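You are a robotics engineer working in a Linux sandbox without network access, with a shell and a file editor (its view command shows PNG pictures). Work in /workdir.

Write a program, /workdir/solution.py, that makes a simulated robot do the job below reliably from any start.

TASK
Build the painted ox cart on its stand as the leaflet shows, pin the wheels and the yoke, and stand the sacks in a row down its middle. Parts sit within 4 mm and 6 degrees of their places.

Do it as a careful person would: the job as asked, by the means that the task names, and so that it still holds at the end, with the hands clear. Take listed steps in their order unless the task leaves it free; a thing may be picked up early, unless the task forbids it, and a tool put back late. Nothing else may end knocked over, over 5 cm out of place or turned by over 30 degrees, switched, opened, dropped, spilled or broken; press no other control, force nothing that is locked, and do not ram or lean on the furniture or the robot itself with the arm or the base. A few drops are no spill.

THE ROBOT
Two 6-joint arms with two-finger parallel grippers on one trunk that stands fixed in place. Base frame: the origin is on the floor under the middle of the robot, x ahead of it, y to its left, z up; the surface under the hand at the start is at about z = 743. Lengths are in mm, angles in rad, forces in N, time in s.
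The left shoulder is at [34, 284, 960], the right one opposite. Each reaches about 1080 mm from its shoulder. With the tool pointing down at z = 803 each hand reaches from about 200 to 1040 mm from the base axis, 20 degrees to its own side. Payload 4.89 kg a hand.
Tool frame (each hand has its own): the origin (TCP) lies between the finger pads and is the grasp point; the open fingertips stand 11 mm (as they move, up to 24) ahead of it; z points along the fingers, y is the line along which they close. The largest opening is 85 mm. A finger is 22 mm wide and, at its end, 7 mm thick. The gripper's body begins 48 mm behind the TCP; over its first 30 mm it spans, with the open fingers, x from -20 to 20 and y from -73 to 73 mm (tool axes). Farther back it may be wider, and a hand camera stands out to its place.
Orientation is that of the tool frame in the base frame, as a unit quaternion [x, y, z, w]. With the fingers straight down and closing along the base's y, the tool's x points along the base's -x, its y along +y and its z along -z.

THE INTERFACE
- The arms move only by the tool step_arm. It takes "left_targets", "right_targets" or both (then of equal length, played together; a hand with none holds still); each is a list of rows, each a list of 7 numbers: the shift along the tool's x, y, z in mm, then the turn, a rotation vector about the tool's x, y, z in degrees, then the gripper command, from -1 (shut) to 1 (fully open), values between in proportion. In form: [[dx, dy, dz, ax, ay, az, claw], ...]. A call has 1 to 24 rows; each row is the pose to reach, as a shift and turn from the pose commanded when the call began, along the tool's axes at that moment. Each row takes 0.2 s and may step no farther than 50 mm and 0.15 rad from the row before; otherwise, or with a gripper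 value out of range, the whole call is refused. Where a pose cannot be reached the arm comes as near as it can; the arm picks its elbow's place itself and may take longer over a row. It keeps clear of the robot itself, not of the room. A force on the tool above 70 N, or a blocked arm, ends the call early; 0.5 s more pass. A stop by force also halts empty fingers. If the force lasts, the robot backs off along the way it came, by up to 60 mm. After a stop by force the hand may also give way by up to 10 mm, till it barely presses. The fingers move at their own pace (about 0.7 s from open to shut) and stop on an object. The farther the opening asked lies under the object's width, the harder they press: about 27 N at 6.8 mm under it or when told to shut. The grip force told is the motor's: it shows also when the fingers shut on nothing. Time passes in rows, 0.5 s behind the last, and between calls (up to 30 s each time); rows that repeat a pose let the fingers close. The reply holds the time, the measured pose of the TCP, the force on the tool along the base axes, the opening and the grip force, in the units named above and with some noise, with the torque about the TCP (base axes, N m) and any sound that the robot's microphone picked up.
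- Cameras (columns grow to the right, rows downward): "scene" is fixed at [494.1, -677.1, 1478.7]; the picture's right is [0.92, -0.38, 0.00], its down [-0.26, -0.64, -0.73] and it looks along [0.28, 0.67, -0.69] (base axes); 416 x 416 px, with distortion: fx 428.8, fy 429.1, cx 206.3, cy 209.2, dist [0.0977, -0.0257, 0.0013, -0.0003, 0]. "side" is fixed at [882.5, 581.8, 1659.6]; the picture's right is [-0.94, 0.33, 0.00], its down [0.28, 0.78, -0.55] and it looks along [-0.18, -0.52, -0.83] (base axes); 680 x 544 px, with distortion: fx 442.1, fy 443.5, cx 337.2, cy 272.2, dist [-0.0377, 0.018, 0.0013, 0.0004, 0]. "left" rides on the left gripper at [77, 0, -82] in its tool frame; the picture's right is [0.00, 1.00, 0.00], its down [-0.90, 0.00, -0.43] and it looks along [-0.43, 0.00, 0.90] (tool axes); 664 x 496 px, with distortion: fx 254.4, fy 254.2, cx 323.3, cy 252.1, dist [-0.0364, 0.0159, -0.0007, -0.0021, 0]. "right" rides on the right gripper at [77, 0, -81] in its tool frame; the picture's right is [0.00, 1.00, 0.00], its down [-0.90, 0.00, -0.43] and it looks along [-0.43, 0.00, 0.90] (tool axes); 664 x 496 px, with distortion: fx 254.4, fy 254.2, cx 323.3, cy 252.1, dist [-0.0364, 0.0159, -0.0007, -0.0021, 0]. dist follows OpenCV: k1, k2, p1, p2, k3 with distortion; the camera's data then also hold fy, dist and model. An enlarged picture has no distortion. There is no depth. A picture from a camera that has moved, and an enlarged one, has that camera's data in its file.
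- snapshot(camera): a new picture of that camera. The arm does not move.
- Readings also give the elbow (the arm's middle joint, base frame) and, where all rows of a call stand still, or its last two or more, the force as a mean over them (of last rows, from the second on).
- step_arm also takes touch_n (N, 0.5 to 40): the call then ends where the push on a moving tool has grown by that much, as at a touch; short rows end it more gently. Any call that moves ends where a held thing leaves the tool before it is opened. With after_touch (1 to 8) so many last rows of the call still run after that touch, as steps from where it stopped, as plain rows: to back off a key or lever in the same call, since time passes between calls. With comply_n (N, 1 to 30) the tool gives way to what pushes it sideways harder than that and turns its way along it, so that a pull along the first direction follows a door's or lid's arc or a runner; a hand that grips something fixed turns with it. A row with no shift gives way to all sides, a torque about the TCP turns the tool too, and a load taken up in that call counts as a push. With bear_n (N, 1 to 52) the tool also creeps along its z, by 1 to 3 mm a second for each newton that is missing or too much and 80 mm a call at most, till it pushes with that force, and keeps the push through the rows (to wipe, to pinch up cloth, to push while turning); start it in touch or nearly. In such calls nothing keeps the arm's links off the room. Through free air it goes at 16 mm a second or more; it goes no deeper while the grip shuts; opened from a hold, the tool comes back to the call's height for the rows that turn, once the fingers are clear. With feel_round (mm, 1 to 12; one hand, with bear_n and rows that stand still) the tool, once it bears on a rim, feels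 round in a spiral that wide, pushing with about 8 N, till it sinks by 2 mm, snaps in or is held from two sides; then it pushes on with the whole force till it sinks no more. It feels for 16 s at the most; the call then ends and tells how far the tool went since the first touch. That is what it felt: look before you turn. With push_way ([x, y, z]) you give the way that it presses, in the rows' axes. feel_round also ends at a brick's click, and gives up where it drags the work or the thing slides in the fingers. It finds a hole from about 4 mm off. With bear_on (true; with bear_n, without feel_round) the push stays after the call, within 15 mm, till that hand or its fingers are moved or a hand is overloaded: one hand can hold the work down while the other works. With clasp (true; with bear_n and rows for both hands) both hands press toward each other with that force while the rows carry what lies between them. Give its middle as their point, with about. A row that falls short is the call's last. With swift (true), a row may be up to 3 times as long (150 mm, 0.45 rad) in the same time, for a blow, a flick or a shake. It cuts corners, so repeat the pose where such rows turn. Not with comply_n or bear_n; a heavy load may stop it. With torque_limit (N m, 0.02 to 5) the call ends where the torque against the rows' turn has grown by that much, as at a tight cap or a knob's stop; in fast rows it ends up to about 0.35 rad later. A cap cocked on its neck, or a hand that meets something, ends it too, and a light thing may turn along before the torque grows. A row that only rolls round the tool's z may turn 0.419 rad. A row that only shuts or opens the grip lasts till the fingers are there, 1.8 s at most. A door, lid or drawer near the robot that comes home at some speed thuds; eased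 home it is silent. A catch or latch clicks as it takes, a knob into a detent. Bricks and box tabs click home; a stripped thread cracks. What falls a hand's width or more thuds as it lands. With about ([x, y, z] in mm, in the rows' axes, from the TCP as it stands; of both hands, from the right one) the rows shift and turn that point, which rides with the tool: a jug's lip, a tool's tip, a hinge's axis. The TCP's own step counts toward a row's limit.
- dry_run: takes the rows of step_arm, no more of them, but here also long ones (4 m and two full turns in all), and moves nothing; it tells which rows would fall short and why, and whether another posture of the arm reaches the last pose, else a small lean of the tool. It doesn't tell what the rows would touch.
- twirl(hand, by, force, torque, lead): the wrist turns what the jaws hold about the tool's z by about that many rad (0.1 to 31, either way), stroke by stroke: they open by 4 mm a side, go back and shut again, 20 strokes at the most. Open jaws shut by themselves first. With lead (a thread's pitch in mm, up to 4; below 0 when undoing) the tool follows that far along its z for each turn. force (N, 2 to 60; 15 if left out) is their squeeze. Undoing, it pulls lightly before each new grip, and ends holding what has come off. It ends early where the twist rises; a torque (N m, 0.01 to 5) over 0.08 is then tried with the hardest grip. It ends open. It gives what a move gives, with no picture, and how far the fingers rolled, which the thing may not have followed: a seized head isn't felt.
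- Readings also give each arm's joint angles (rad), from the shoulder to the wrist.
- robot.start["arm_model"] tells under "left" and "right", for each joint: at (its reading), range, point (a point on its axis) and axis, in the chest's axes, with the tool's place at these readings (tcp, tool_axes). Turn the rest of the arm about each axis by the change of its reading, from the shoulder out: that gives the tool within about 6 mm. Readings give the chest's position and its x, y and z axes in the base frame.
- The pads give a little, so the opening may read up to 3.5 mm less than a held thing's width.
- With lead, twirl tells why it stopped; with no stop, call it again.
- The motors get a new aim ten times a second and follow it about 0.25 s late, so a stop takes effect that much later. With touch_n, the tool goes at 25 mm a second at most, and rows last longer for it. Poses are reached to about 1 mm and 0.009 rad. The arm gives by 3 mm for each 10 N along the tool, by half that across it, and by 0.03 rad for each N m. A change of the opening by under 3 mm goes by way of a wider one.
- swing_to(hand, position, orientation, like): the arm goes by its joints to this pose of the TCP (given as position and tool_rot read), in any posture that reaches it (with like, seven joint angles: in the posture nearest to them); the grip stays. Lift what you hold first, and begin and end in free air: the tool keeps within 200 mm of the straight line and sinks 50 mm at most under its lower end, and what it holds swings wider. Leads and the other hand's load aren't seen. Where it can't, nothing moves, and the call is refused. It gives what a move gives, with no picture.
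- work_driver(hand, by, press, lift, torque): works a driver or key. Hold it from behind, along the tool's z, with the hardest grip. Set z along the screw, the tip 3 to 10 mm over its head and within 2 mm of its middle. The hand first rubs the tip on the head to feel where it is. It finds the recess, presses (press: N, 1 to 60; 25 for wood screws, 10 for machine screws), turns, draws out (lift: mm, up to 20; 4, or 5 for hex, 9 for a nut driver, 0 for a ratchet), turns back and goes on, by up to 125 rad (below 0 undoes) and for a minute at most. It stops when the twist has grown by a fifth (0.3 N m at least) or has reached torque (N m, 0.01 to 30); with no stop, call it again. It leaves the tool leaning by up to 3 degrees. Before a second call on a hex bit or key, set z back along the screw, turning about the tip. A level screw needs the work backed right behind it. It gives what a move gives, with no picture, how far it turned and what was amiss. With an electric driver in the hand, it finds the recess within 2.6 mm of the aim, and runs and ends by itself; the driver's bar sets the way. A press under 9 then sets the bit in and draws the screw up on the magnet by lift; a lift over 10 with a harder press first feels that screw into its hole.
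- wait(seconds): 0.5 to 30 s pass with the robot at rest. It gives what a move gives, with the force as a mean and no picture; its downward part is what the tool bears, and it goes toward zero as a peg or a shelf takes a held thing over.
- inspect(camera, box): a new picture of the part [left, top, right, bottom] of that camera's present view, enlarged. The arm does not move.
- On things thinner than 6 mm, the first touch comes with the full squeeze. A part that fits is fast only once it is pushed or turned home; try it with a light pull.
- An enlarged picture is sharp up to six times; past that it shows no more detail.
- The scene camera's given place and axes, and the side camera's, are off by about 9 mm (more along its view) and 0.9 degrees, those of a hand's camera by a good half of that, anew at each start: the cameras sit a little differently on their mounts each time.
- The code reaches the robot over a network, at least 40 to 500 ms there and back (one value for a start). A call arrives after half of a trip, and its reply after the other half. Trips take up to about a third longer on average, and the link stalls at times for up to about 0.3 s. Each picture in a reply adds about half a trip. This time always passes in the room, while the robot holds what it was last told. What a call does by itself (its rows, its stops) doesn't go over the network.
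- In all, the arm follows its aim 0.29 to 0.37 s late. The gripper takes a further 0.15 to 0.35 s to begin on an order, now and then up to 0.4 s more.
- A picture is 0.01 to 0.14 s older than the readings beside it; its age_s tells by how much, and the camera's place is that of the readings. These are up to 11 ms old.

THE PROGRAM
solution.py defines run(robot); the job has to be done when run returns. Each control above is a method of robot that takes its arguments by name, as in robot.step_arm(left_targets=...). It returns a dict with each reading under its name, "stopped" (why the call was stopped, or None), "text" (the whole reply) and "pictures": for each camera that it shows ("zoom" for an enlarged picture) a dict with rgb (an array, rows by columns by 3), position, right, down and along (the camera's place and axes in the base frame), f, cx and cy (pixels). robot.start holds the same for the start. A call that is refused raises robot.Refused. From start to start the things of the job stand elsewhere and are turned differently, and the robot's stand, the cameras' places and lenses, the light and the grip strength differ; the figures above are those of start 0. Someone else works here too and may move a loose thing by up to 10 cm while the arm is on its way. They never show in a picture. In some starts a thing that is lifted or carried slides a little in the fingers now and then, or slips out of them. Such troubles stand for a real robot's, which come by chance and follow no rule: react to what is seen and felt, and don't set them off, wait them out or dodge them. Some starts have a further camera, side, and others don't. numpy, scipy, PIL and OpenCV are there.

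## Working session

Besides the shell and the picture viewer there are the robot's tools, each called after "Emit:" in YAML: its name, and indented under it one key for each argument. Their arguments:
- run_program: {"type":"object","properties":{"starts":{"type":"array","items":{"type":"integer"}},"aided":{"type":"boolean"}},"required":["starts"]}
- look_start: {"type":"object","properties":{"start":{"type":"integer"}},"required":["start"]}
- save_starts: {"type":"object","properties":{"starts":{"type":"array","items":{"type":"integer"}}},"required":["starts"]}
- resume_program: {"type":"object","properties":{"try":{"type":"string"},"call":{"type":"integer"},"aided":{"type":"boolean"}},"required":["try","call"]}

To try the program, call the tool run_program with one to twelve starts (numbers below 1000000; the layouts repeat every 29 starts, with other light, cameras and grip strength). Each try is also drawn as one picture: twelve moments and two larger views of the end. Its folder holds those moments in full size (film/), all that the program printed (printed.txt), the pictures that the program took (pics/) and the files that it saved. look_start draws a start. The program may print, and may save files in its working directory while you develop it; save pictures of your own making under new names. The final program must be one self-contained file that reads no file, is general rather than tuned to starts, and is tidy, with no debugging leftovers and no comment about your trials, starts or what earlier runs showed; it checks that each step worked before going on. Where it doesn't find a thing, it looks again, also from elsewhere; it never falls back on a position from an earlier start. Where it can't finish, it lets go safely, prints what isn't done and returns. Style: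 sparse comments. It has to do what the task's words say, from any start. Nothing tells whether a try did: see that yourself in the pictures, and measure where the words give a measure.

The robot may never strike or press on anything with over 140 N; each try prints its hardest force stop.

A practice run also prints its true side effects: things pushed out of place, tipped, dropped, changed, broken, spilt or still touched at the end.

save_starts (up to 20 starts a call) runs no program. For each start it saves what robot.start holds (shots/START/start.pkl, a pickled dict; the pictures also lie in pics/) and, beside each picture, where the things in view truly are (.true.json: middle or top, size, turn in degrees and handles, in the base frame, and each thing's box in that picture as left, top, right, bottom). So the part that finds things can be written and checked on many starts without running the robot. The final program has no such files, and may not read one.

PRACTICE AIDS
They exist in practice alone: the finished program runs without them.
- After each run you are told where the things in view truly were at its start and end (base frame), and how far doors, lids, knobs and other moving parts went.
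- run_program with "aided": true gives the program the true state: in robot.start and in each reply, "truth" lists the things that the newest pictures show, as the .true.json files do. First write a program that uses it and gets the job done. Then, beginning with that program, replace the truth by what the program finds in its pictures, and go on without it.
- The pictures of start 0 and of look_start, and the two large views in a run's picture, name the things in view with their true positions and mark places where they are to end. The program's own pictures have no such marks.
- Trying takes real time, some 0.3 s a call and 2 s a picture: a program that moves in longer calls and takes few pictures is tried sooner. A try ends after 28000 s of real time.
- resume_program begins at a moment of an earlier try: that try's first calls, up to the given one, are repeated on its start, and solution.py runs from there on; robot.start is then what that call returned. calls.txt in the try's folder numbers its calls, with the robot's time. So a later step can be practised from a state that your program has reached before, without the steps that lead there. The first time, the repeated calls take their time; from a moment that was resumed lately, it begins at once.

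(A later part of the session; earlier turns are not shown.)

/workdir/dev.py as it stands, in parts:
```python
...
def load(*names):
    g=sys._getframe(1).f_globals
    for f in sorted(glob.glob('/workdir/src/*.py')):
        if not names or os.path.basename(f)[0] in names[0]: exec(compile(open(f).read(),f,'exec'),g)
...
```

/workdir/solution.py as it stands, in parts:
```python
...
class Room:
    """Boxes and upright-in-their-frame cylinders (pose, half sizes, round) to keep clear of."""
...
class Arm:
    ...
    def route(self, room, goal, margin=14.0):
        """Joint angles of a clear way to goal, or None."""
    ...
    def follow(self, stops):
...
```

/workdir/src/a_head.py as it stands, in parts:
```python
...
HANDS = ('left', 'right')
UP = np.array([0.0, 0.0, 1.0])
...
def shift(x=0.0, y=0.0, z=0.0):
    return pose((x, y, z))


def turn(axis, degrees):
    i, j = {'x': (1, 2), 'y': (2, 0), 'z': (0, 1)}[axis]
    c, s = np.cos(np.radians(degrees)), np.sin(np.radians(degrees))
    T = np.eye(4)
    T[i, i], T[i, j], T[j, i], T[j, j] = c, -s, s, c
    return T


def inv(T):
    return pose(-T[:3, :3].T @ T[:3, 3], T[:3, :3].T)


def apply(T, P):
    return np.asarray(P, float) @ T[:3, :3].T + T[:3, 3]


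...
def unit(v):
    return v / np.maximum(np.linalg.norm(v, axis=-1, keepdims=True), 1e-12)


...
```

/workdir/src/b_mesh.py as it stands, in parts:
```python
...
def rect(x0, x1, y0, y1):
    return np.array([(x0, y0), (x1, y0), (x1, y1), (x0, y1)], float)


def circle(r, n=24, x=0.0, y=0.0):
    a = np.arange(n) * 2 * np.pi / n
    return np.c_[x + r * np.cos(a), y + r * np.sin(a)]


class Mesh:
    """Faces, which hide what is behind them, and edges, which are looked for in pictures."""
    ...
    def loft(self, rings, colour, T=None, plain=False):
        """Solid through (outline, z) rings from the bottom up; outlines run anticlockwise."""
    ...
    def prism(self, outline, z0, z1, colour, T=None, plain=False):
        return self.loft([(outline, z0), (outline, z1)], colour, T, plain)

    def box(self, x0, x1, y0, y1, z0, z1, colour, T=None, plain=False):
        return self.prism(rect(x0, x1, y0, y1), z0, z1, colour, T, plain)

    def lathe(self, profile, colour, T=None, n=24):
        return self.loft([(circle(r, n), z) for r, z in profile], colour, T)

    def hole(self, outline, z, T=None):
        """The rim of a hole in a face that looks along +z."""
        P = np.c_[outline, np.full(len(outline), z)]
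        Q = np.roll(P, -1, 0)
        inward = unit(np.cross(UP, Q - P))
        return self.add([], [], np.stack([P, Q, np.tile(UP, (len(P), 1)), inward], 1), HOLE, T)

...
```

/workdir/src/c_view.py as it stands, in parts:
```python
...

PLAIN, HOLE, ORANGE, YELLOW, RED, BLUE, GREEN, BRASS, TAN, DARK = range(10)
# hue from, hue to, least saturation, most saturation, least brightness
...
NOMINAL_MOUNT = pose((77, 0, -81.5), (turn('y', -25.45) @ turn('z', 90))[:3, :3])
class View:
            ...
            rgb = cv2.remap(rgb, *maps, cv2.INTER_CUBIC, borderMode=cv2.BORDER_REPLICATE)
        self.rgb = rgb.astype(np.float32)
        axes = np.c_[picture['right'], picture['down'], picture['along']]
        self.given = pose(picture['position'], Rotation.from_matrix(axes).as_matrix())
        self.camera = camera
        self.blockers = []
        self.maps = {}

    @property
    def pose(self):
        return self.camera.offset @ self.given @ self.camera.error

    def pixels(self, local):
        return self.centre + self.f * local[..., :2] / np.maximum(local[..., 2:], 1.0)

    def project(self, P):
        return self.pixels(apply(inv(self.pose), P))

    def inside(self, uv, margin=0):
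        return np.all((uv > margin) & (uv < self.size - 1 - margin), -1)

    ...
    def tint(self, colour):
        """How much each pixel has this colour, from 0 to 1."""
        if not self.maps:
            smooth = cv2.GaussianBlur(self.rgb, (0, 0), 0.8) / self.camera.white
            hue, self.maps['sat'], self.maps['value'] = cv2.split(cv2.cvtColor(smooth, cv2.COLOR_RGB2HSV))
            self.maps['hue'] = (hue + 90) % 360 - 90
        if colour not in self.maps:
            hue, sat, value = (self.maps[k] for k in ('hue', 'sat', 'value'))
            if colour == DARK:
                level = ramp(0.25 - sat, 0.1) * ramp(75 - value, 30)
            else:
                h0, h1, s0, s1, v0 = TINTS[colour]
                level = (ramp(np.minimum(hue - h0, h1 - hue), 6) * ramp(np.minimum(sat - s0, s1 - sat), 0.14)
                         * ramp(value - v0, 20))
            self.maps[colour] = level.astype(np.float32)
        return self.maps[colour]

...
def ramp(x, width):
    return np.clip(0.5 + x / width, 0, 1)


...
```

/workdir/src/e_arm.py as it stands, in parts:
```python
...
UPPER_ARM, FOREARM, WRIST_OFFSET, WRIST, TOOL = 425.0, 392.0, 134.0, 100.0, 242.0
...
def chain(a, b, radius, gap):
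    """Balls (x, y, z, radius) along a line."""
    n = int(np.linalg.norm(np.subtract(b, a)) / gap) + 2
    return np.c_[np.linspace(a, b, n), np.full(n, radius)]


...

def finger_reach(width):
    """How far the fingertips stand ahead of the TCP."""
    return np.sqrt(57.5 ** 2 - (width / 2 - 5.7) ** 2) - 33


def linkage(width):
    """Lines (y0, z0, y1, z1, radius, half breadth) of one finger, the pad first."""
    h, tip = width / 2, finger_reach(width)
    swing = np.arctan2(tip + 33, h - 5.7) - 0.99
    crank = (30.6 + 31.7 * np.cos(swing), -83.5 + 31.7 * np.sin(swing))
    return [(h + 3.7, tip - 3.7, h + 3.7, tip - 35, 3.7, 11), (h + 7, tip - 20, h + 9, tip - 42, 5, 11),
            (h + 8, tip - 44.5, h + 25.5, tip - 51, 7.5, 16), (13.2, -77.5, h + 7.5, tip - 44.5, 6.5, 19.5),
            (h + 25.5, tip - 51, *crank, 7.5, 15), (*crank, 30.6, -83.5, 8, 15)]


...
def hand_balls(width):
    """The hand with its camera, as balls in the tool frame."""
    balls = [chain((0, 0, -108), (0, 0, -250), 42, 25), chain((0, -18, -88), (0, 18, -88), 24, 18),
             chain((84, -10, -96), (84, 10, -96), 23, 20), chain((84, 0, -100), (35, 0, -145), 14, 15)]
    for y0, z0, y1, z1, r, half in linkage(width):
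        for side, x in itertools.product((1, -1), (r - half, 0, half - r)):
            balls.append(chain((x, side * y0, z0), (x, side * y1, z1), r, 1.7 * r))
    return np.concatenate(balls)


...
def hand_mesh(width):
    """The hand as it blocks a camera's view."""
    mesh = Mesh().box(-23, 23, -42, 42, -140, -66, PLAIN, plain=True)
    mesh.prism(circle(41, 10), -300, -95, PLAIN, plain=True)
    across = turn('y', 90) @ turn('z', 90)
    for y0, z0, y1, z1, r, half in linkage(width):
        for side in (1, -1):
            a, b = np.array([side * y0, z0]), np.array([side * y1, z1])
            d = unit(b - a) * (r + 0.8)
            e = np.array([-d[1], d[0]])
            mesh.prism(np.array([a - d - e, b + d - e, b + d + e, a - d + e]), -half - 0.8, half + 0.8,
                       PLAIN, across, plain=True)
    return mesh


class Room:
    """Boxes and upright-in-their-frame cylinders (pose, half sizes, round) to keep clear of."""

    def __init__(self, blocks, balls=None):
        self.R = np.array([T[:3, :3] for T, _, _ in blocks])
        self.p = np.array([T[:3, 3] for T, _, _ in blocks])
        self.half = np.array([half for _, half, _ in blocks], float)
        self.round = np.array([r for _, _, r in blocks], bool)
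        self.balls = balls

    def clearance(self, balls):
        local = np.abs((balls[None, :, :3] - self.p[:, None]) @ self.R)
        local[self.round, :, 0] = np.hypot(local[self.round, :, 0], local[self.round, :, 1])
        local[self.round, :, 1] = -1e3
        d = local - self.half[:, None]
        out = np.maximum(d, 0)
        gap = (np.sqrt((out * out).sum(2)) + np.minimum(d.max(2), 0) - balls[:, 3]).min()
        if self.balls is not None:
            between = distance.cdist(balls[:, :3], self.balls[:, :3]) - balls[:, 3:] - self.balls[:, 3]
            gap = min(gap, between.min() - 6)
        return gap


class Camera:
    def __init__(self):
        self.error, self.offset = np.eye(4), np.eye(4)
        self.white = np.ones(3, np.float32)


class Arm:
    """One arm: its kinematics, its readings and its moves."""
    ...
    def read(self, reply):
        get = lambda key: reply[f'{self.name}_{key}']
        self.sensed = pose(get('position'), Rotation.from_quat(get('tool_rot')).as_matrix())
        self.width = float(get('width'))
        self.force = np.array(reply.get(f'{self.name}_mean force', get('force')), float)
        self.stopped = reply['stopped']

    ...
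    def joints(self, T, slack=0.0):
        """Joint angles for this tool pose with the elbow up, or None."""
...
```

```bash
cd /workdir && cat > src/d_parts.py <<'E'
# ---------------------------------------------------------------- the parts
# The cart's frame lies on the middle of the bed, with x away from the tongue. A part's z is the way
# in which it comes out of its place on the cart.

TABLE, BED_HEIGHT, RACK_HEIGHT, PLATE_HEIGHT = 743.0, 120.0, 32.0, 14.0
AXLE_Z, WHEEL_Y, PIN_Y, YOKE_X, TONGUE_Z = -35.0, 62.5, 96.0, -180.0, -22.0
UPRIGHT = turn('x', 90)
SAME = np.eye(4)


def turns(n):
    return [turn('z', 360 * k / n) for k in range(n)]


def block(x0, x1, y0, y1, z0, z1, T=SAME, round_=False):
    middle = T @ shift((x0 + x1) / 2, (y0 + y1) / 2, (z0 + z1) / 2)
    return middle, np.array([x1 - x0, y1 - y0, z1 - z0]) / 2, round_


def drum(r, z0, z1, T=SAME):
    return block(-r, r, -r, r, z0, z1, T, True)


def fill(blocks, gap, inset=0.0):
    """A grid of points through the blocks."""
    points = []
    for T, half, round_ in blocks:
        half = np.maximum(half - inset, 0)
        P = np.array(list(itertools.product(*(np.linspace(-h, h, int(np.ceil(2 * h / gap)) + 1) for h in half))))
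        if round_:
            P[:, :2] *= np.minimum(1, half[0] / np.maximum(np.hypot(P[:, :1], P[:, 1:2]), 1e-6))
        points.append(apply(T, P))
    return np.concatenate(points)


def depth_in(blocks, P):
    """Signed distance of each point from the blocks, below zero inside."""
    poses, half, round_ = (np.array(k) for k in zip(*blocks))
    return signed_distance(poses, half, round_, P).min(0)


def signed_distance(poses, half, round_, P):
    local = np.abs((P[None] - poses[:, None, :3, 3]) @ poses[:, :3, :3])
    local[round_, :, 0] = np.hypot(local[round_, :, 0], local[round_, :, 1])
    local[round_, :, 1] = -1e3
    d = local - half[:, None]
    out = np.maximum(d, 0)
    return np.sqrt((out * out).sum(2)) + np.minimum(d.max(2), 0)


def finger_reach(width):
    """How far the fingertips stand ahead of the TCP."""
    return np.sqrt(57.5 ** 2 - (width / 2 - 5.7) ** 2) - 33


class Grasp:
    """The tool in a part's frame: it closes along y on a point that lies depth behind the fingertips."""

    def __init__(self, point, tilt, width, depth, across=0.0, cost=0.0, frame=SAME):
        self.T = frame @ pose(point) @ turn('y', 180 + tilt) @ shift(across, 0, depth - finger_reach(width))
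        self.width, self.cost = width, cost


def top_grasps(point, width, depth, tilts, frames=(SAME,), cost=0.0):
    return [Grasp(point, side * tilt, width, depth, 0, cost + tilt / 30, frame)
            for frame in frames for tilt in tilts for side in {1, -1 if tilt else 1}]


def low_grasps(point, width, room, leans, frames=(SAME,), cost=0.0):
    """Grasps on a lying part, leaning toward its top, whose fingers end room below the point."""
    grasps = []
    for frame, lean, side in itertools.product(frames, leans, (1, -1)):
        s, c = np.sin(np.radians(lean)), np.cos(np.radians(lean))
        edge = min(11.0, room / max(2 * s, 1e-6))
        grasps.append(Grasp(point, side * (90 - lean), width, (room - edge * s) / c, -side * (11 - edge),
                            cost + abs(lean - 45) / 30, frame))
    return grasps


class Kind:
    """What is known of a kind of thing.

    rests are its poses on a flat support, same the turns that leave it as it is, and travel how far
    it slides from the first touch into its place.
    """

    def __init__(self, name, colour, mesh, blocks, rests, painted=None, same=(SAME,), grasps=(), travel=0.0):
        self.name, self.colour, self.mesh, self.blocks = name, colour, mesh, blocks
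        self.rests, self.same, self.grasps, self.travel = rests, same, grasps, travel
        self.round = len(same) > 4
        self.corners = fill([block(*np.c_[mesh.low, mesh.high].ravel())], 1e4)
        painted = painted or blocks
        size = np.prod(np.sort(painted[0][1])[1:]) ** 0.5
        chance = np.random.default_rng(0)
        self.body = chance.permutation(fill(painted, size / 2, 1.5))[:60]
        margin = 4 + size / 10
        around = fill(painted, size / 2, -margin)
        self.around = chance.permutation(around[depth_in(painted, around) > 0.9 * margin])[:60]
        self.centre = painted[0][0][:3, 3]

    @functools.cached_property
    def balls(self):
        balls = []
        for b in self.blocks:
            thin = max(b[1].min(), 2.0)
            P = np.unique(fill([b], max(1.6 * thin, 9), thin).round(2), axis=0)
            balls.append(np.c_[P, np.full(len(P), 1.15 * thin)])
        return np.concatenate(balls)


def stand_kind():
    mesh = Mesh().box(-83, 83, -61, 61, -22, 0, ORANGE).box(-200, -83, -9, 9, -40, -22, ORANGE)
    for x, y in itertools.product((-70, 70), (-48, 48)):
        mesh.hole(rect(x - 6.3, x + 6.3, y - 6.3, y + 6.3), 0)
    for x in (YOKE_X - 12, YOKE_X + 12):
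        mesh.box(x - 2.25, x + 2.25, -9, 9, -22, -17.5, PLAIN)
    mesh.hole(circle(2.65, 12, YOKE_X), TONGUE_Z).box(-12, 12, -61, 61, -48, -22, GREEN)
    for side in (1, -1):
        mesh.lathe([(6, 61), (6, 106), (4, 109)], PLAIN, shift(z=AXLE_Z) @ turn('x', -90 * side))
        mesh.hole(circle(2.5, 12, 0, side * PIN_Y), AXLE_Z + 5.75)
    mesh.box(-195, 90, -105, 105, -120, -106, PLAIN)
    mesh.box(-20, 20, -20, 20, -106, -48, PLAIN, plain=True).box(-146, -134, -6, 6, -106, -40, PLAIN, plain=True)
    painted = [block(-83, 83, -61, 61, -22, 0), block(-200, -83, -9, 9, -40, -22)]
    blocks = painted + [block(-195, 90, -105, 105, -120, -106), block(-12, 12, -61, 61, -48, -22),
                        drum(6, -109, 109, shift(z=AXLE_Z) @ UPRIGHT), block(-194, -166, -9, 9, -22, -17.5),
                        block(-20, 20, -20, 20, -106, -48), block(-146, -134, -6, 6, -106, -40)]
    return Kind('stand', ORANGE, mesh, blocks, [shift(z=BED_HEIGHT)], painted)


def rack_kind():
    mesh = Mesh().box(-25, 225, -95, 95, -RACK_HEIGHT, 0, TAN)
    return Kind('rack', TAN, mesh, [block(-25, 225, -95, 95, -RACK_HEIGHT, 0)], [shift(z=RACK_HEIGHT)])


def stake_kind():
    """The grooves face along x and y."""
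    s, w, d = 9.95, 3.6, 5.2
    ring = np.array([(-s, -s), (s, -s), (s, -w), (d, -w), (d, w), (s, w), (s, s), (w, s), (w, d), (-w, d), (-w, s), (-s, s)])
    mesh = Mesh().prism(ring, 0, 70, YELLOW)
    mesh.loft([(rect(-h, h, -h, h), z) for h, z in ((4.2, -17.3), (6, -14.8), (6, 0))], PLAIN)
    blocks = [block(-10, 10, -10, 10, 0, 70), block(-6, 6, -6, 6, -17.3, 0)]
    rests = [shift(z=10) @ turn('y', 90) @ T for T in turns(4)] + [shift(z=70) @ turn('y', 180)]
    grasps = (top_grasps((0, 0, 56), 20, 15, (0, 15, 30, 45), turns(4))
              + low_grasps((0, 0, 55), 20, 8.5, (30, 45, 60), turns(4), 3))
    return Kind('stake', YELLOW, mesh, blocks, rests, blocks[:1], grasps=grasps, travel=17.3)


def panel_kind(name, colour, half, low, high):
    x = np.linspace(1, -1, 13)
    ring = np.r_[[(-half, 3), (2 - half, 0), (half - 2, 0), (half, 3)], np.c_[x * half, high - (high - low) * x * x]]
    mesh = Mesh().prism(ring, -2.95, 2.95, colour, UPRIGHT)
    blocks = [block(-half, half, -3, 3, 0, low), block(-0.7 * half, 0.7 * half, -3, 3, low, high)]
    rests = [shift(z=3) @ turn('x', 90), shift(z=3) @ turn('x', -90)]
    grasps = top_grasps((0, 0, high - 13), 6, 14, (0, 15, 30, 45))
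    return Kind(name, colour, mesh, blocks, rests, same=turns(2), grasps=grasps, travel=70)


def wheel_kind():
    """It is held by its hub, since there is no room for a finger between the wheel and the cart."""
    mesh = Mesh().lathe([(64.9, 0), (64.9, 9.6)], PLAIN, n=48).lathe([(14, 9.6), (14, 24)], BLUE)
    mesh.hole(circle(6.5, 20), 24).hole(circle(6.5, 20), 0, turn('x', 180))
    blocks = [drum(65, 0, 10), drum(14, 10, 24)]
    grasps = []
    for tilt in (-50, -35, -20, 0, 20, 35, 50):
        s, c = np.sin(np.radians(abs(tilt))), np.cos(np.radians(tilt))
        edge = 11.0 if tilt == 0 else 6.0
        grasps.append(Grasp((0, 0, 18), tilt, 28, (6 - edge * s) / c, -np.sign(tilt) * (11 - edge), abs(abs(tilt) - 20) / 30))
    return Kind('wheel', PAINTED, mesh, blocks, [SAME, shift(z=23.2) @ turn('y', 164.6)], blocks[:1], turns(24), grasps, 109 - WHEEL_Y)


def pin_kind():
    mesh = Mesh().lathe([(1.1, -26), (2.2, -23), (2.2, 0)], BRASS, n=16).lathe([(6.05, 0), (6.05, 14), (4, 17)], BRASS)
    blocks = [drum(6, 0, 17), drum(2.2, -26, 0)]
    grasps = top_grasps((0, 0, 8), 12, 6.5, (0,)) + [
        Grasp((0, 0, 8), side * tilt, 12, 5, -side * 3, tilt / 30) for tilt in (15, 30) for side in (1, -1)]
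    grasps += low_grasps((0, 0, 8), 12, 5, (0, 20, 35, 45, 55), cost=2)
    return Kind('pin', BRASS, mesh, blocks, [shift(z=6) @ turn('y', 90), shift(z=17) @ turn('y', 180)],
                same=turns(24), grasps=grasps, travel=26)


def yoke_kind():
    a = np.linspace(0, np.pi, 9)
    half = np.r_[[(9.6, 5.2), (9.6, 0)], np.c_[43 - 20 * np.cos(a), 12.7 * np.sin(a)],
                 [(76, 0), (78.5, 14.3), (71.5, 17.6), (46.4, 25.5), (38, 25.1), (9.6, 17)]]
    mesh = Mesh().prism(np.r_[half, half[::-1] * [-1, 1]], -9.05, 9.05, GREEN, UPRIGHT).hole(circle(2.6, 12), 17)
    painted = [block(-78, 78, -9, 9, 10, 18), block(-58, -26, -9, 9, 14, 25), block(26, 58, -9, 9, 14, 25)]
    blocks = [block(-78.5, 78.5, -9, 9, 0, 17.5), block(-64, -18, -9, 9, 17, 25.5), block(18, 64, -9, 9, 17, 25.5)]
    rests = [SAME, shift(z=9) @ turn('x', 90), shift(z=9) @ turn('x', -90), shift(z=25.5) @ turn('x', 180)]
    grasps = [g for x in (-23, 23) for g in top_grasps((x, 0, 12), 18, 9, (0,)) + top_grasps((x, 0, 13), 18, 6, (15, 30))]
    return Kind('yoke', GREEN, mesh, blocks, rests, painted, turns(2), grasps, 5.2)


def sack_kind():
    mesh = Mesh().lathe([(15, 0), (20, 7), (20, 52.5), (18.5, 57.7), (7, 69), (10.5, 82)], TAN)
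    blocks = [drum(20, 0, 60), drum(11, 60, 82)]
    grasps = top_grasps((0, 0, 44), 40, 11, (0, 15, 30)) + low_grasps((0, 0, 36), 40, 16, (30, 45, 60), cost=3)
    return Kind('sack', TAN, mesh, blocks, [SAME, shift(z=20) @ turn('y', 90)], [drum(20, 0, 58), drum(8, 58, 82)],
                turns(24), grasps, 70)


STAND, RACK, STAKE, WHEEL, PIN, YOKE, SACK = (make() for make in (
    stand_kind, rack_kind, stake_kind, wheel_kind, pin_kind, yoke_kind, sack_kind))
GATE, SIDE = panel_kind('gate', BLUE, 42.45, 55.9, 65.9), panel_kind('side', RED, 64.5, 49.5, 60)


def rack_load(side):
    """What the left (1) or the right (-1) rack holds."""
    return [(GATE, shift(52, 0, -14) @ turn('z', 90)), (SIDE, shift(150, -45 * side, -14)),
            (WHEEL, shift(151.5, 45 * side, 41) @ turn('z', 90 * side) @ turn('y', 90)),
            *((STAKE, shift(0, y, 0) @ turn('z', -90 * side)) for y in (-75, 75))]


def leaflet_steps():
    """The places on the cart, step by step as the leaflet has them."""
    corners = ((-70, -48, 0), (70, -48, 90), (70, 48, 180), (-70, 48, 270))
    return [('stake', STAKE, [shift(x, y) @ turn('z', yaw) for x, y, yaw in corners]),
            ('gate', GATE, [shift(x) @ turn('z', 90) for x in (-70, 70)]),
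            ('side', SIDE, [shift(0, y) for y in (-48, 48)]),
            ('wheel', WHEEL, [shift(0, s * WHEEL_Y, AXLE_Z) @ turn('z', 90 * s) @ turn('y', 90) for s in (-1, 1)]),
            ('wheel pin', PIN, [shift(0, s * PIN_Y, AXLE_Z + 6) for s in (-1, 1)]),
            ('yoke', YOKE, [shift(YOKE_X, 0, TONGUE_Z - 5.2) @ turn('z', 90)]),
            ('yoke pin', PIN, [shift(YOKE_X, 0, TONGUE_Z + 11.8)]),
            ('sack', SACK, [shift(x) for x in (42.5, 0, -42.5)])]


E
./py - <<'E'
import re
p='/workdir/src/e_arm.py';s=open(p).read()
a=s.index('def finger_reach');b=s.index('def linkage');s=s[:a]+s[b:]
s=s.replace("""    return [(h + 3.7, tip - 3.7, h + 3.7, tip - 35, 3.7, 11), (h + 7, tip - 20, h + 9, tip - 42, 5, 11),""",
"""    return [(h + 3.7, tip - 3.7, h + 3.7, tip - 35, 3.7, 11), (h + 8.5, tip - 11, h + 8.5, tip - 42, 5, 8),""")
a=s.index("    balls = [chain((0, 0, -108)");b=s.index("    for y0, z0, y1, z1, r, half in linkage(width):\n        for side, x")
s=s[:a]+"""    balls = [chain((0, 0, -112), (0, 0, -250), 41, 25), chain((0, -18, -84), (0, 18, -84), 25, 18),
             chain((83, -9, -98), (83, 9, -98), 21, 20), chain((75, 0, -103), (35, 0, -124), 9, 12),
             chain((-41, 0, -96), (-41, 0, -108), 23, 20)]
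    balls += [chain((x, side * (width / 2 + 1.2), finger_reach(width) - 1), (x, side * (width / 2 + 6.5), finger_reach(width) - 1), 1.2, 9)
              for x in (-10, 10) for side in (1, -1)]
"""+s[b:]
s=s.replace("""    mesh.prism(circle(41, 10), -300, -95, PLAIN, plain=True)
""","""    mesh.prism(circle(41, 10), -300, -95, PLAIN, plain=True).box(-58, -30, -17, 17, -120, -83, PLAIN, plain=True)
    mesh.box(-19, 19, -15, 15, -32, -8, PLAIN, NOMINAL_MOUNT, plain=True)
""")
a=s.index("class Room:");b=s.index("class Camera:")
s=s[:a]+'''class Room:
    """Blocks, and the other arm's balls, to keep clear of."""

    def __init__(self, blocks, balls=None):
        self.poses, self.half, self.round = (np.array(k) for k in zip(*blocks))
        extent = (np.abs(self.poses[:, :3, :3]) @ self.half[..., None])[..., 0]
        self.low, self.high = self.poses[:, :3, 3] - extent, self.poses[:, :3, 3] + extent
        self.balls = balls

    def clearance(self, balls):
        """The least gap in mm, told up to 40."""
        gap = 40.0
        reach = balls[:, 3:] + gap
        near = ((balls[:, :3] - reach < self.high[:, None]) & (balls[:, :3] + reach > self.low[:, None])).all(2)
        i, j = near.any(1), near.any(0)
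        if i.any():
            gaps = signed_distance(self.poses[i], self.half[i], self.round[i], balls[j, :3]) - balls[j, 3]
            gap = min(gap, gaps.min())
        if self.balls is not None:
            between = distance.cdist(balls[:, :3], self.balls[:, :3]) - balls[:, 3:] - self.balls[:, 3]
            gap = min(gap, between.min() - 6)
        return gap


'''+s[b:]
s=s.replace("""    @property
    def q(self):""","""    LINK_MESHES = (Mesh().prism(circle(64, 8), -60, UPPER_ARM + 60, PLAIN, plain=True),
                   Mesh().prism(circle(50, 8), -50, FOREARM + 45, PLAIN, plain=True),
                   Mesh().box(-48, WRIST, -46, 46, -46, 46, PLAIN, plain=True))

    def solids(self):
        offsets = (-138, -7, -WRIST_OFFSET)
        return [(hand_mesh(round(self.width)), self.at)] + [
            (mesh, self.flip @ T @ shift(y=y) @ self.flip) for mesh, T, y in zip(self.LINK_MESHES, self.frames(self.q), offsets)]

    @property
    def q(self):""")
open(p,'w').write(s)
p='/workdir/src/c_view.py';s=open(p).read()
s=s.replace("BRASS, TAN, DARK = range(10)","BRASS, TAN, PAINTED = range(10)")
s=s.replace("""            if colour == DARK:
                level = ramp(0.25 - sat, 0.1) * ramp(75 - value, 30)
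""","""            if colour == PAINTED:
                level = np.max([self.tint(c) for c in (RED, YELLOW, GREEN, BLUE)], 0)
""")
open(p,'w').write(s)
E
cat > devlog.py <<'E'
import pickle as _pk, time as _tm
class _Log:
    def __init__(s,robot):
        s.r=robot;s.Refused=robot.Refused;s.start=robot.start;s.f=open('replies.pkl','wb');s.put('start',{},robot.start);s.n=0
    def put(s,name,kw,r):
        r=dict(r);r['pictures']={k:{a:(cv2.imencode('.png',b)[1] if a=='rgb' else b) for a,b in p.items()} for k,p in (r.get('pictures') or {}).items()}
        _pk.dump((name,kw,r),s.f);s.f.flush()
    def __getattr__(s,name):
        def call(**kw):
            r=getattr(s.r,name)(**kw);s.n+=1;s.put(name,kw,r);return r
        return call
_run=run
def run(robot):
    np.set_printoptions(precision=2,suppress=True,linewidth=200)
    _run(_Log(robot))
E
cat >> dev.py <<'E'
def replies(D):
    import cv2
    out=[];f=open(D+'/replies.pkl','rb')
    while True:
        try: n,kw,r=pickle.load(f)
        except EOFError: return out
        for p in r['pictures'].values(): p['rgb']=cv2.imdecode(p['rgb'],1)
        out.append((n,kw,r))
class Replay:
    class Refused(Exception): pass
    class End(BaseException): pass
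    def __init__(s,D,stop=10**9): s.log=replies(D);s.start=s.log[0][2];s.n=0;s.stop=stop
    def __getattr__(s,name):
        def call(**kw):
            s.n+=1
            if s.n>=min(len(s.log),s.stop): raise Replay.End('end of log')
            if s.log[s.n][0]!=name: raise Replay.End(f'call {s.n}: {name} but log has {s.log[s.n][0]}')
            return s.log[s.n][2]
        return call
E
cat > /tmp/sv.py <<'E'
from dev import *; load('abcde'); from alltruth import truth
class R: start=pickle.load(open('shots/0/start.pkl','rb'))
A={h:Arm(R,h) for h in HANDS}
def lookat(eye,target,roll=0,up=14):
    z=unit(np.array(target,float)-eye);d=unit(UP-z*z[2])
    return pose(eye,np.c_[np.cross(d,z),d,z])@turn('z',roll)@turn('x',-up)@inv(NOMINAL_MOUNT)
def down(p,yaw=0,pitch=0,roll=0): return pose(p)@turn('z',yaw)@turn('x',roll)@turn('y',180-pitch)
for p,yaw,pit in [((640,430,1060),0,10),((640,130,1080),0,10),((820,300,1050),-90,0),((790,150,1060),-150,-5),((800,130,1060),-90,0)]:
    for h in HANDS:
        s=A[h].side;T=down((p[0],p[1]*s,p[2]),yaw*s,pit);print(h,A[h].joints(T),(T@NOMINAL_MOUNT)[:3,3])
for k in (STAND,RACK,STAKE,GATE,SIDE,WHEEL,PIN,YOKE,SACK): print(k.name,len(k.body),len(k.around),len(k.grasps),len(k.balls) if k.grasps else 0,len(k.mesh.tris))
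print(len(hand_balls(85)))
E
./py /tmp/sv.py
```

```text
left [-0.27  0.1   1.73  2.    1.52 -0.27] [ 550.02  430.   1126.89]
right [-0.27  0.1   1.73  2.    1.52 -0.27] [ 550.02 -430.   1126.89]
left [0.27 0.27 1.48 1.91 1.62 0.27] [ 550.02  130.   1146.89]
right [0.27 0.27 1.48 1.91 1.62 0.27] [ 550.02 -130.   1146.89]
left [-0.02  0.68  0.89  1.57  1.57 -1.59] [ 820.   377.  1131.5]
right [-0.02  0.68  0.89  1.57  1.57 -1.59] [ 820.  -377.  1131.5]
left [ 0.2   0.66  0.91  1.64  1.63 -2.42] [ 850.28  184.8  1147.9 ]
right [ 0.2   0.66  0.91  1.64  1.63 -2.42] [ 850.28 -184.8  1147.9 ]
left [ 0.2   0.76  0.72  1.48  1.57 -1.37] [ 800.   207.  1141.5]
right [ 0.2   0.76  0.72  1.48  1.57 -1.37] [ 800.  -207.  1141.5]
stand 60 60 0 0 376
rack 60 60 0 0 12
stake 60 60 52 7 64
gate 60 60 7 84 64
side 60 60 7 112 64
wheel 50 60 7 226 280
pin 60 60 15 6 232
yoke 60 60 10 58 132
sack 60 60 11 3 284
208
```

```bash
cd /workdir && cat > /tmp/t_run.py <<'E'
def down(p,yaw=0,pitch=0): return pose(p)@turn('z',yaw)@turn('y',180-pitch)
def run(robot):
    A={h:Arm(robot,h) for h in HANDS}
    blocks=[block(500,1200,-900,900,600,890),block(1000,1300,-400,400,700,1050)]
    def go(h,T):
        a=A[h];o=A['right' if h=='left' else 'left']
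        st=a.route(Room(blocks,o.balls(o.q)),T)
        if st is None: print('no route',h,T[:3,3]);return
        r=a.follow(st)
        if r: print(r)
    home=lambda h:down((560,480*A[h].side,1060),0,10)
    for h in HANDS: go(h,home(h))
    for h in HANDS:
        s=A[h].side
        for p,yaw,pit in [((640,130,1060),0,10),((790,130,1040),-150,-5),((800,330,1040),-90,0),((620,450,1040),0,10)]:
            go(h,down((p[0],p[1]*s,p[2]),yaw*s,pit));robot.snapshot(camera=h)
E
cat src/*.py /tmp/t_run.py devlog.py > solution.py
```

```text
(no output)
```

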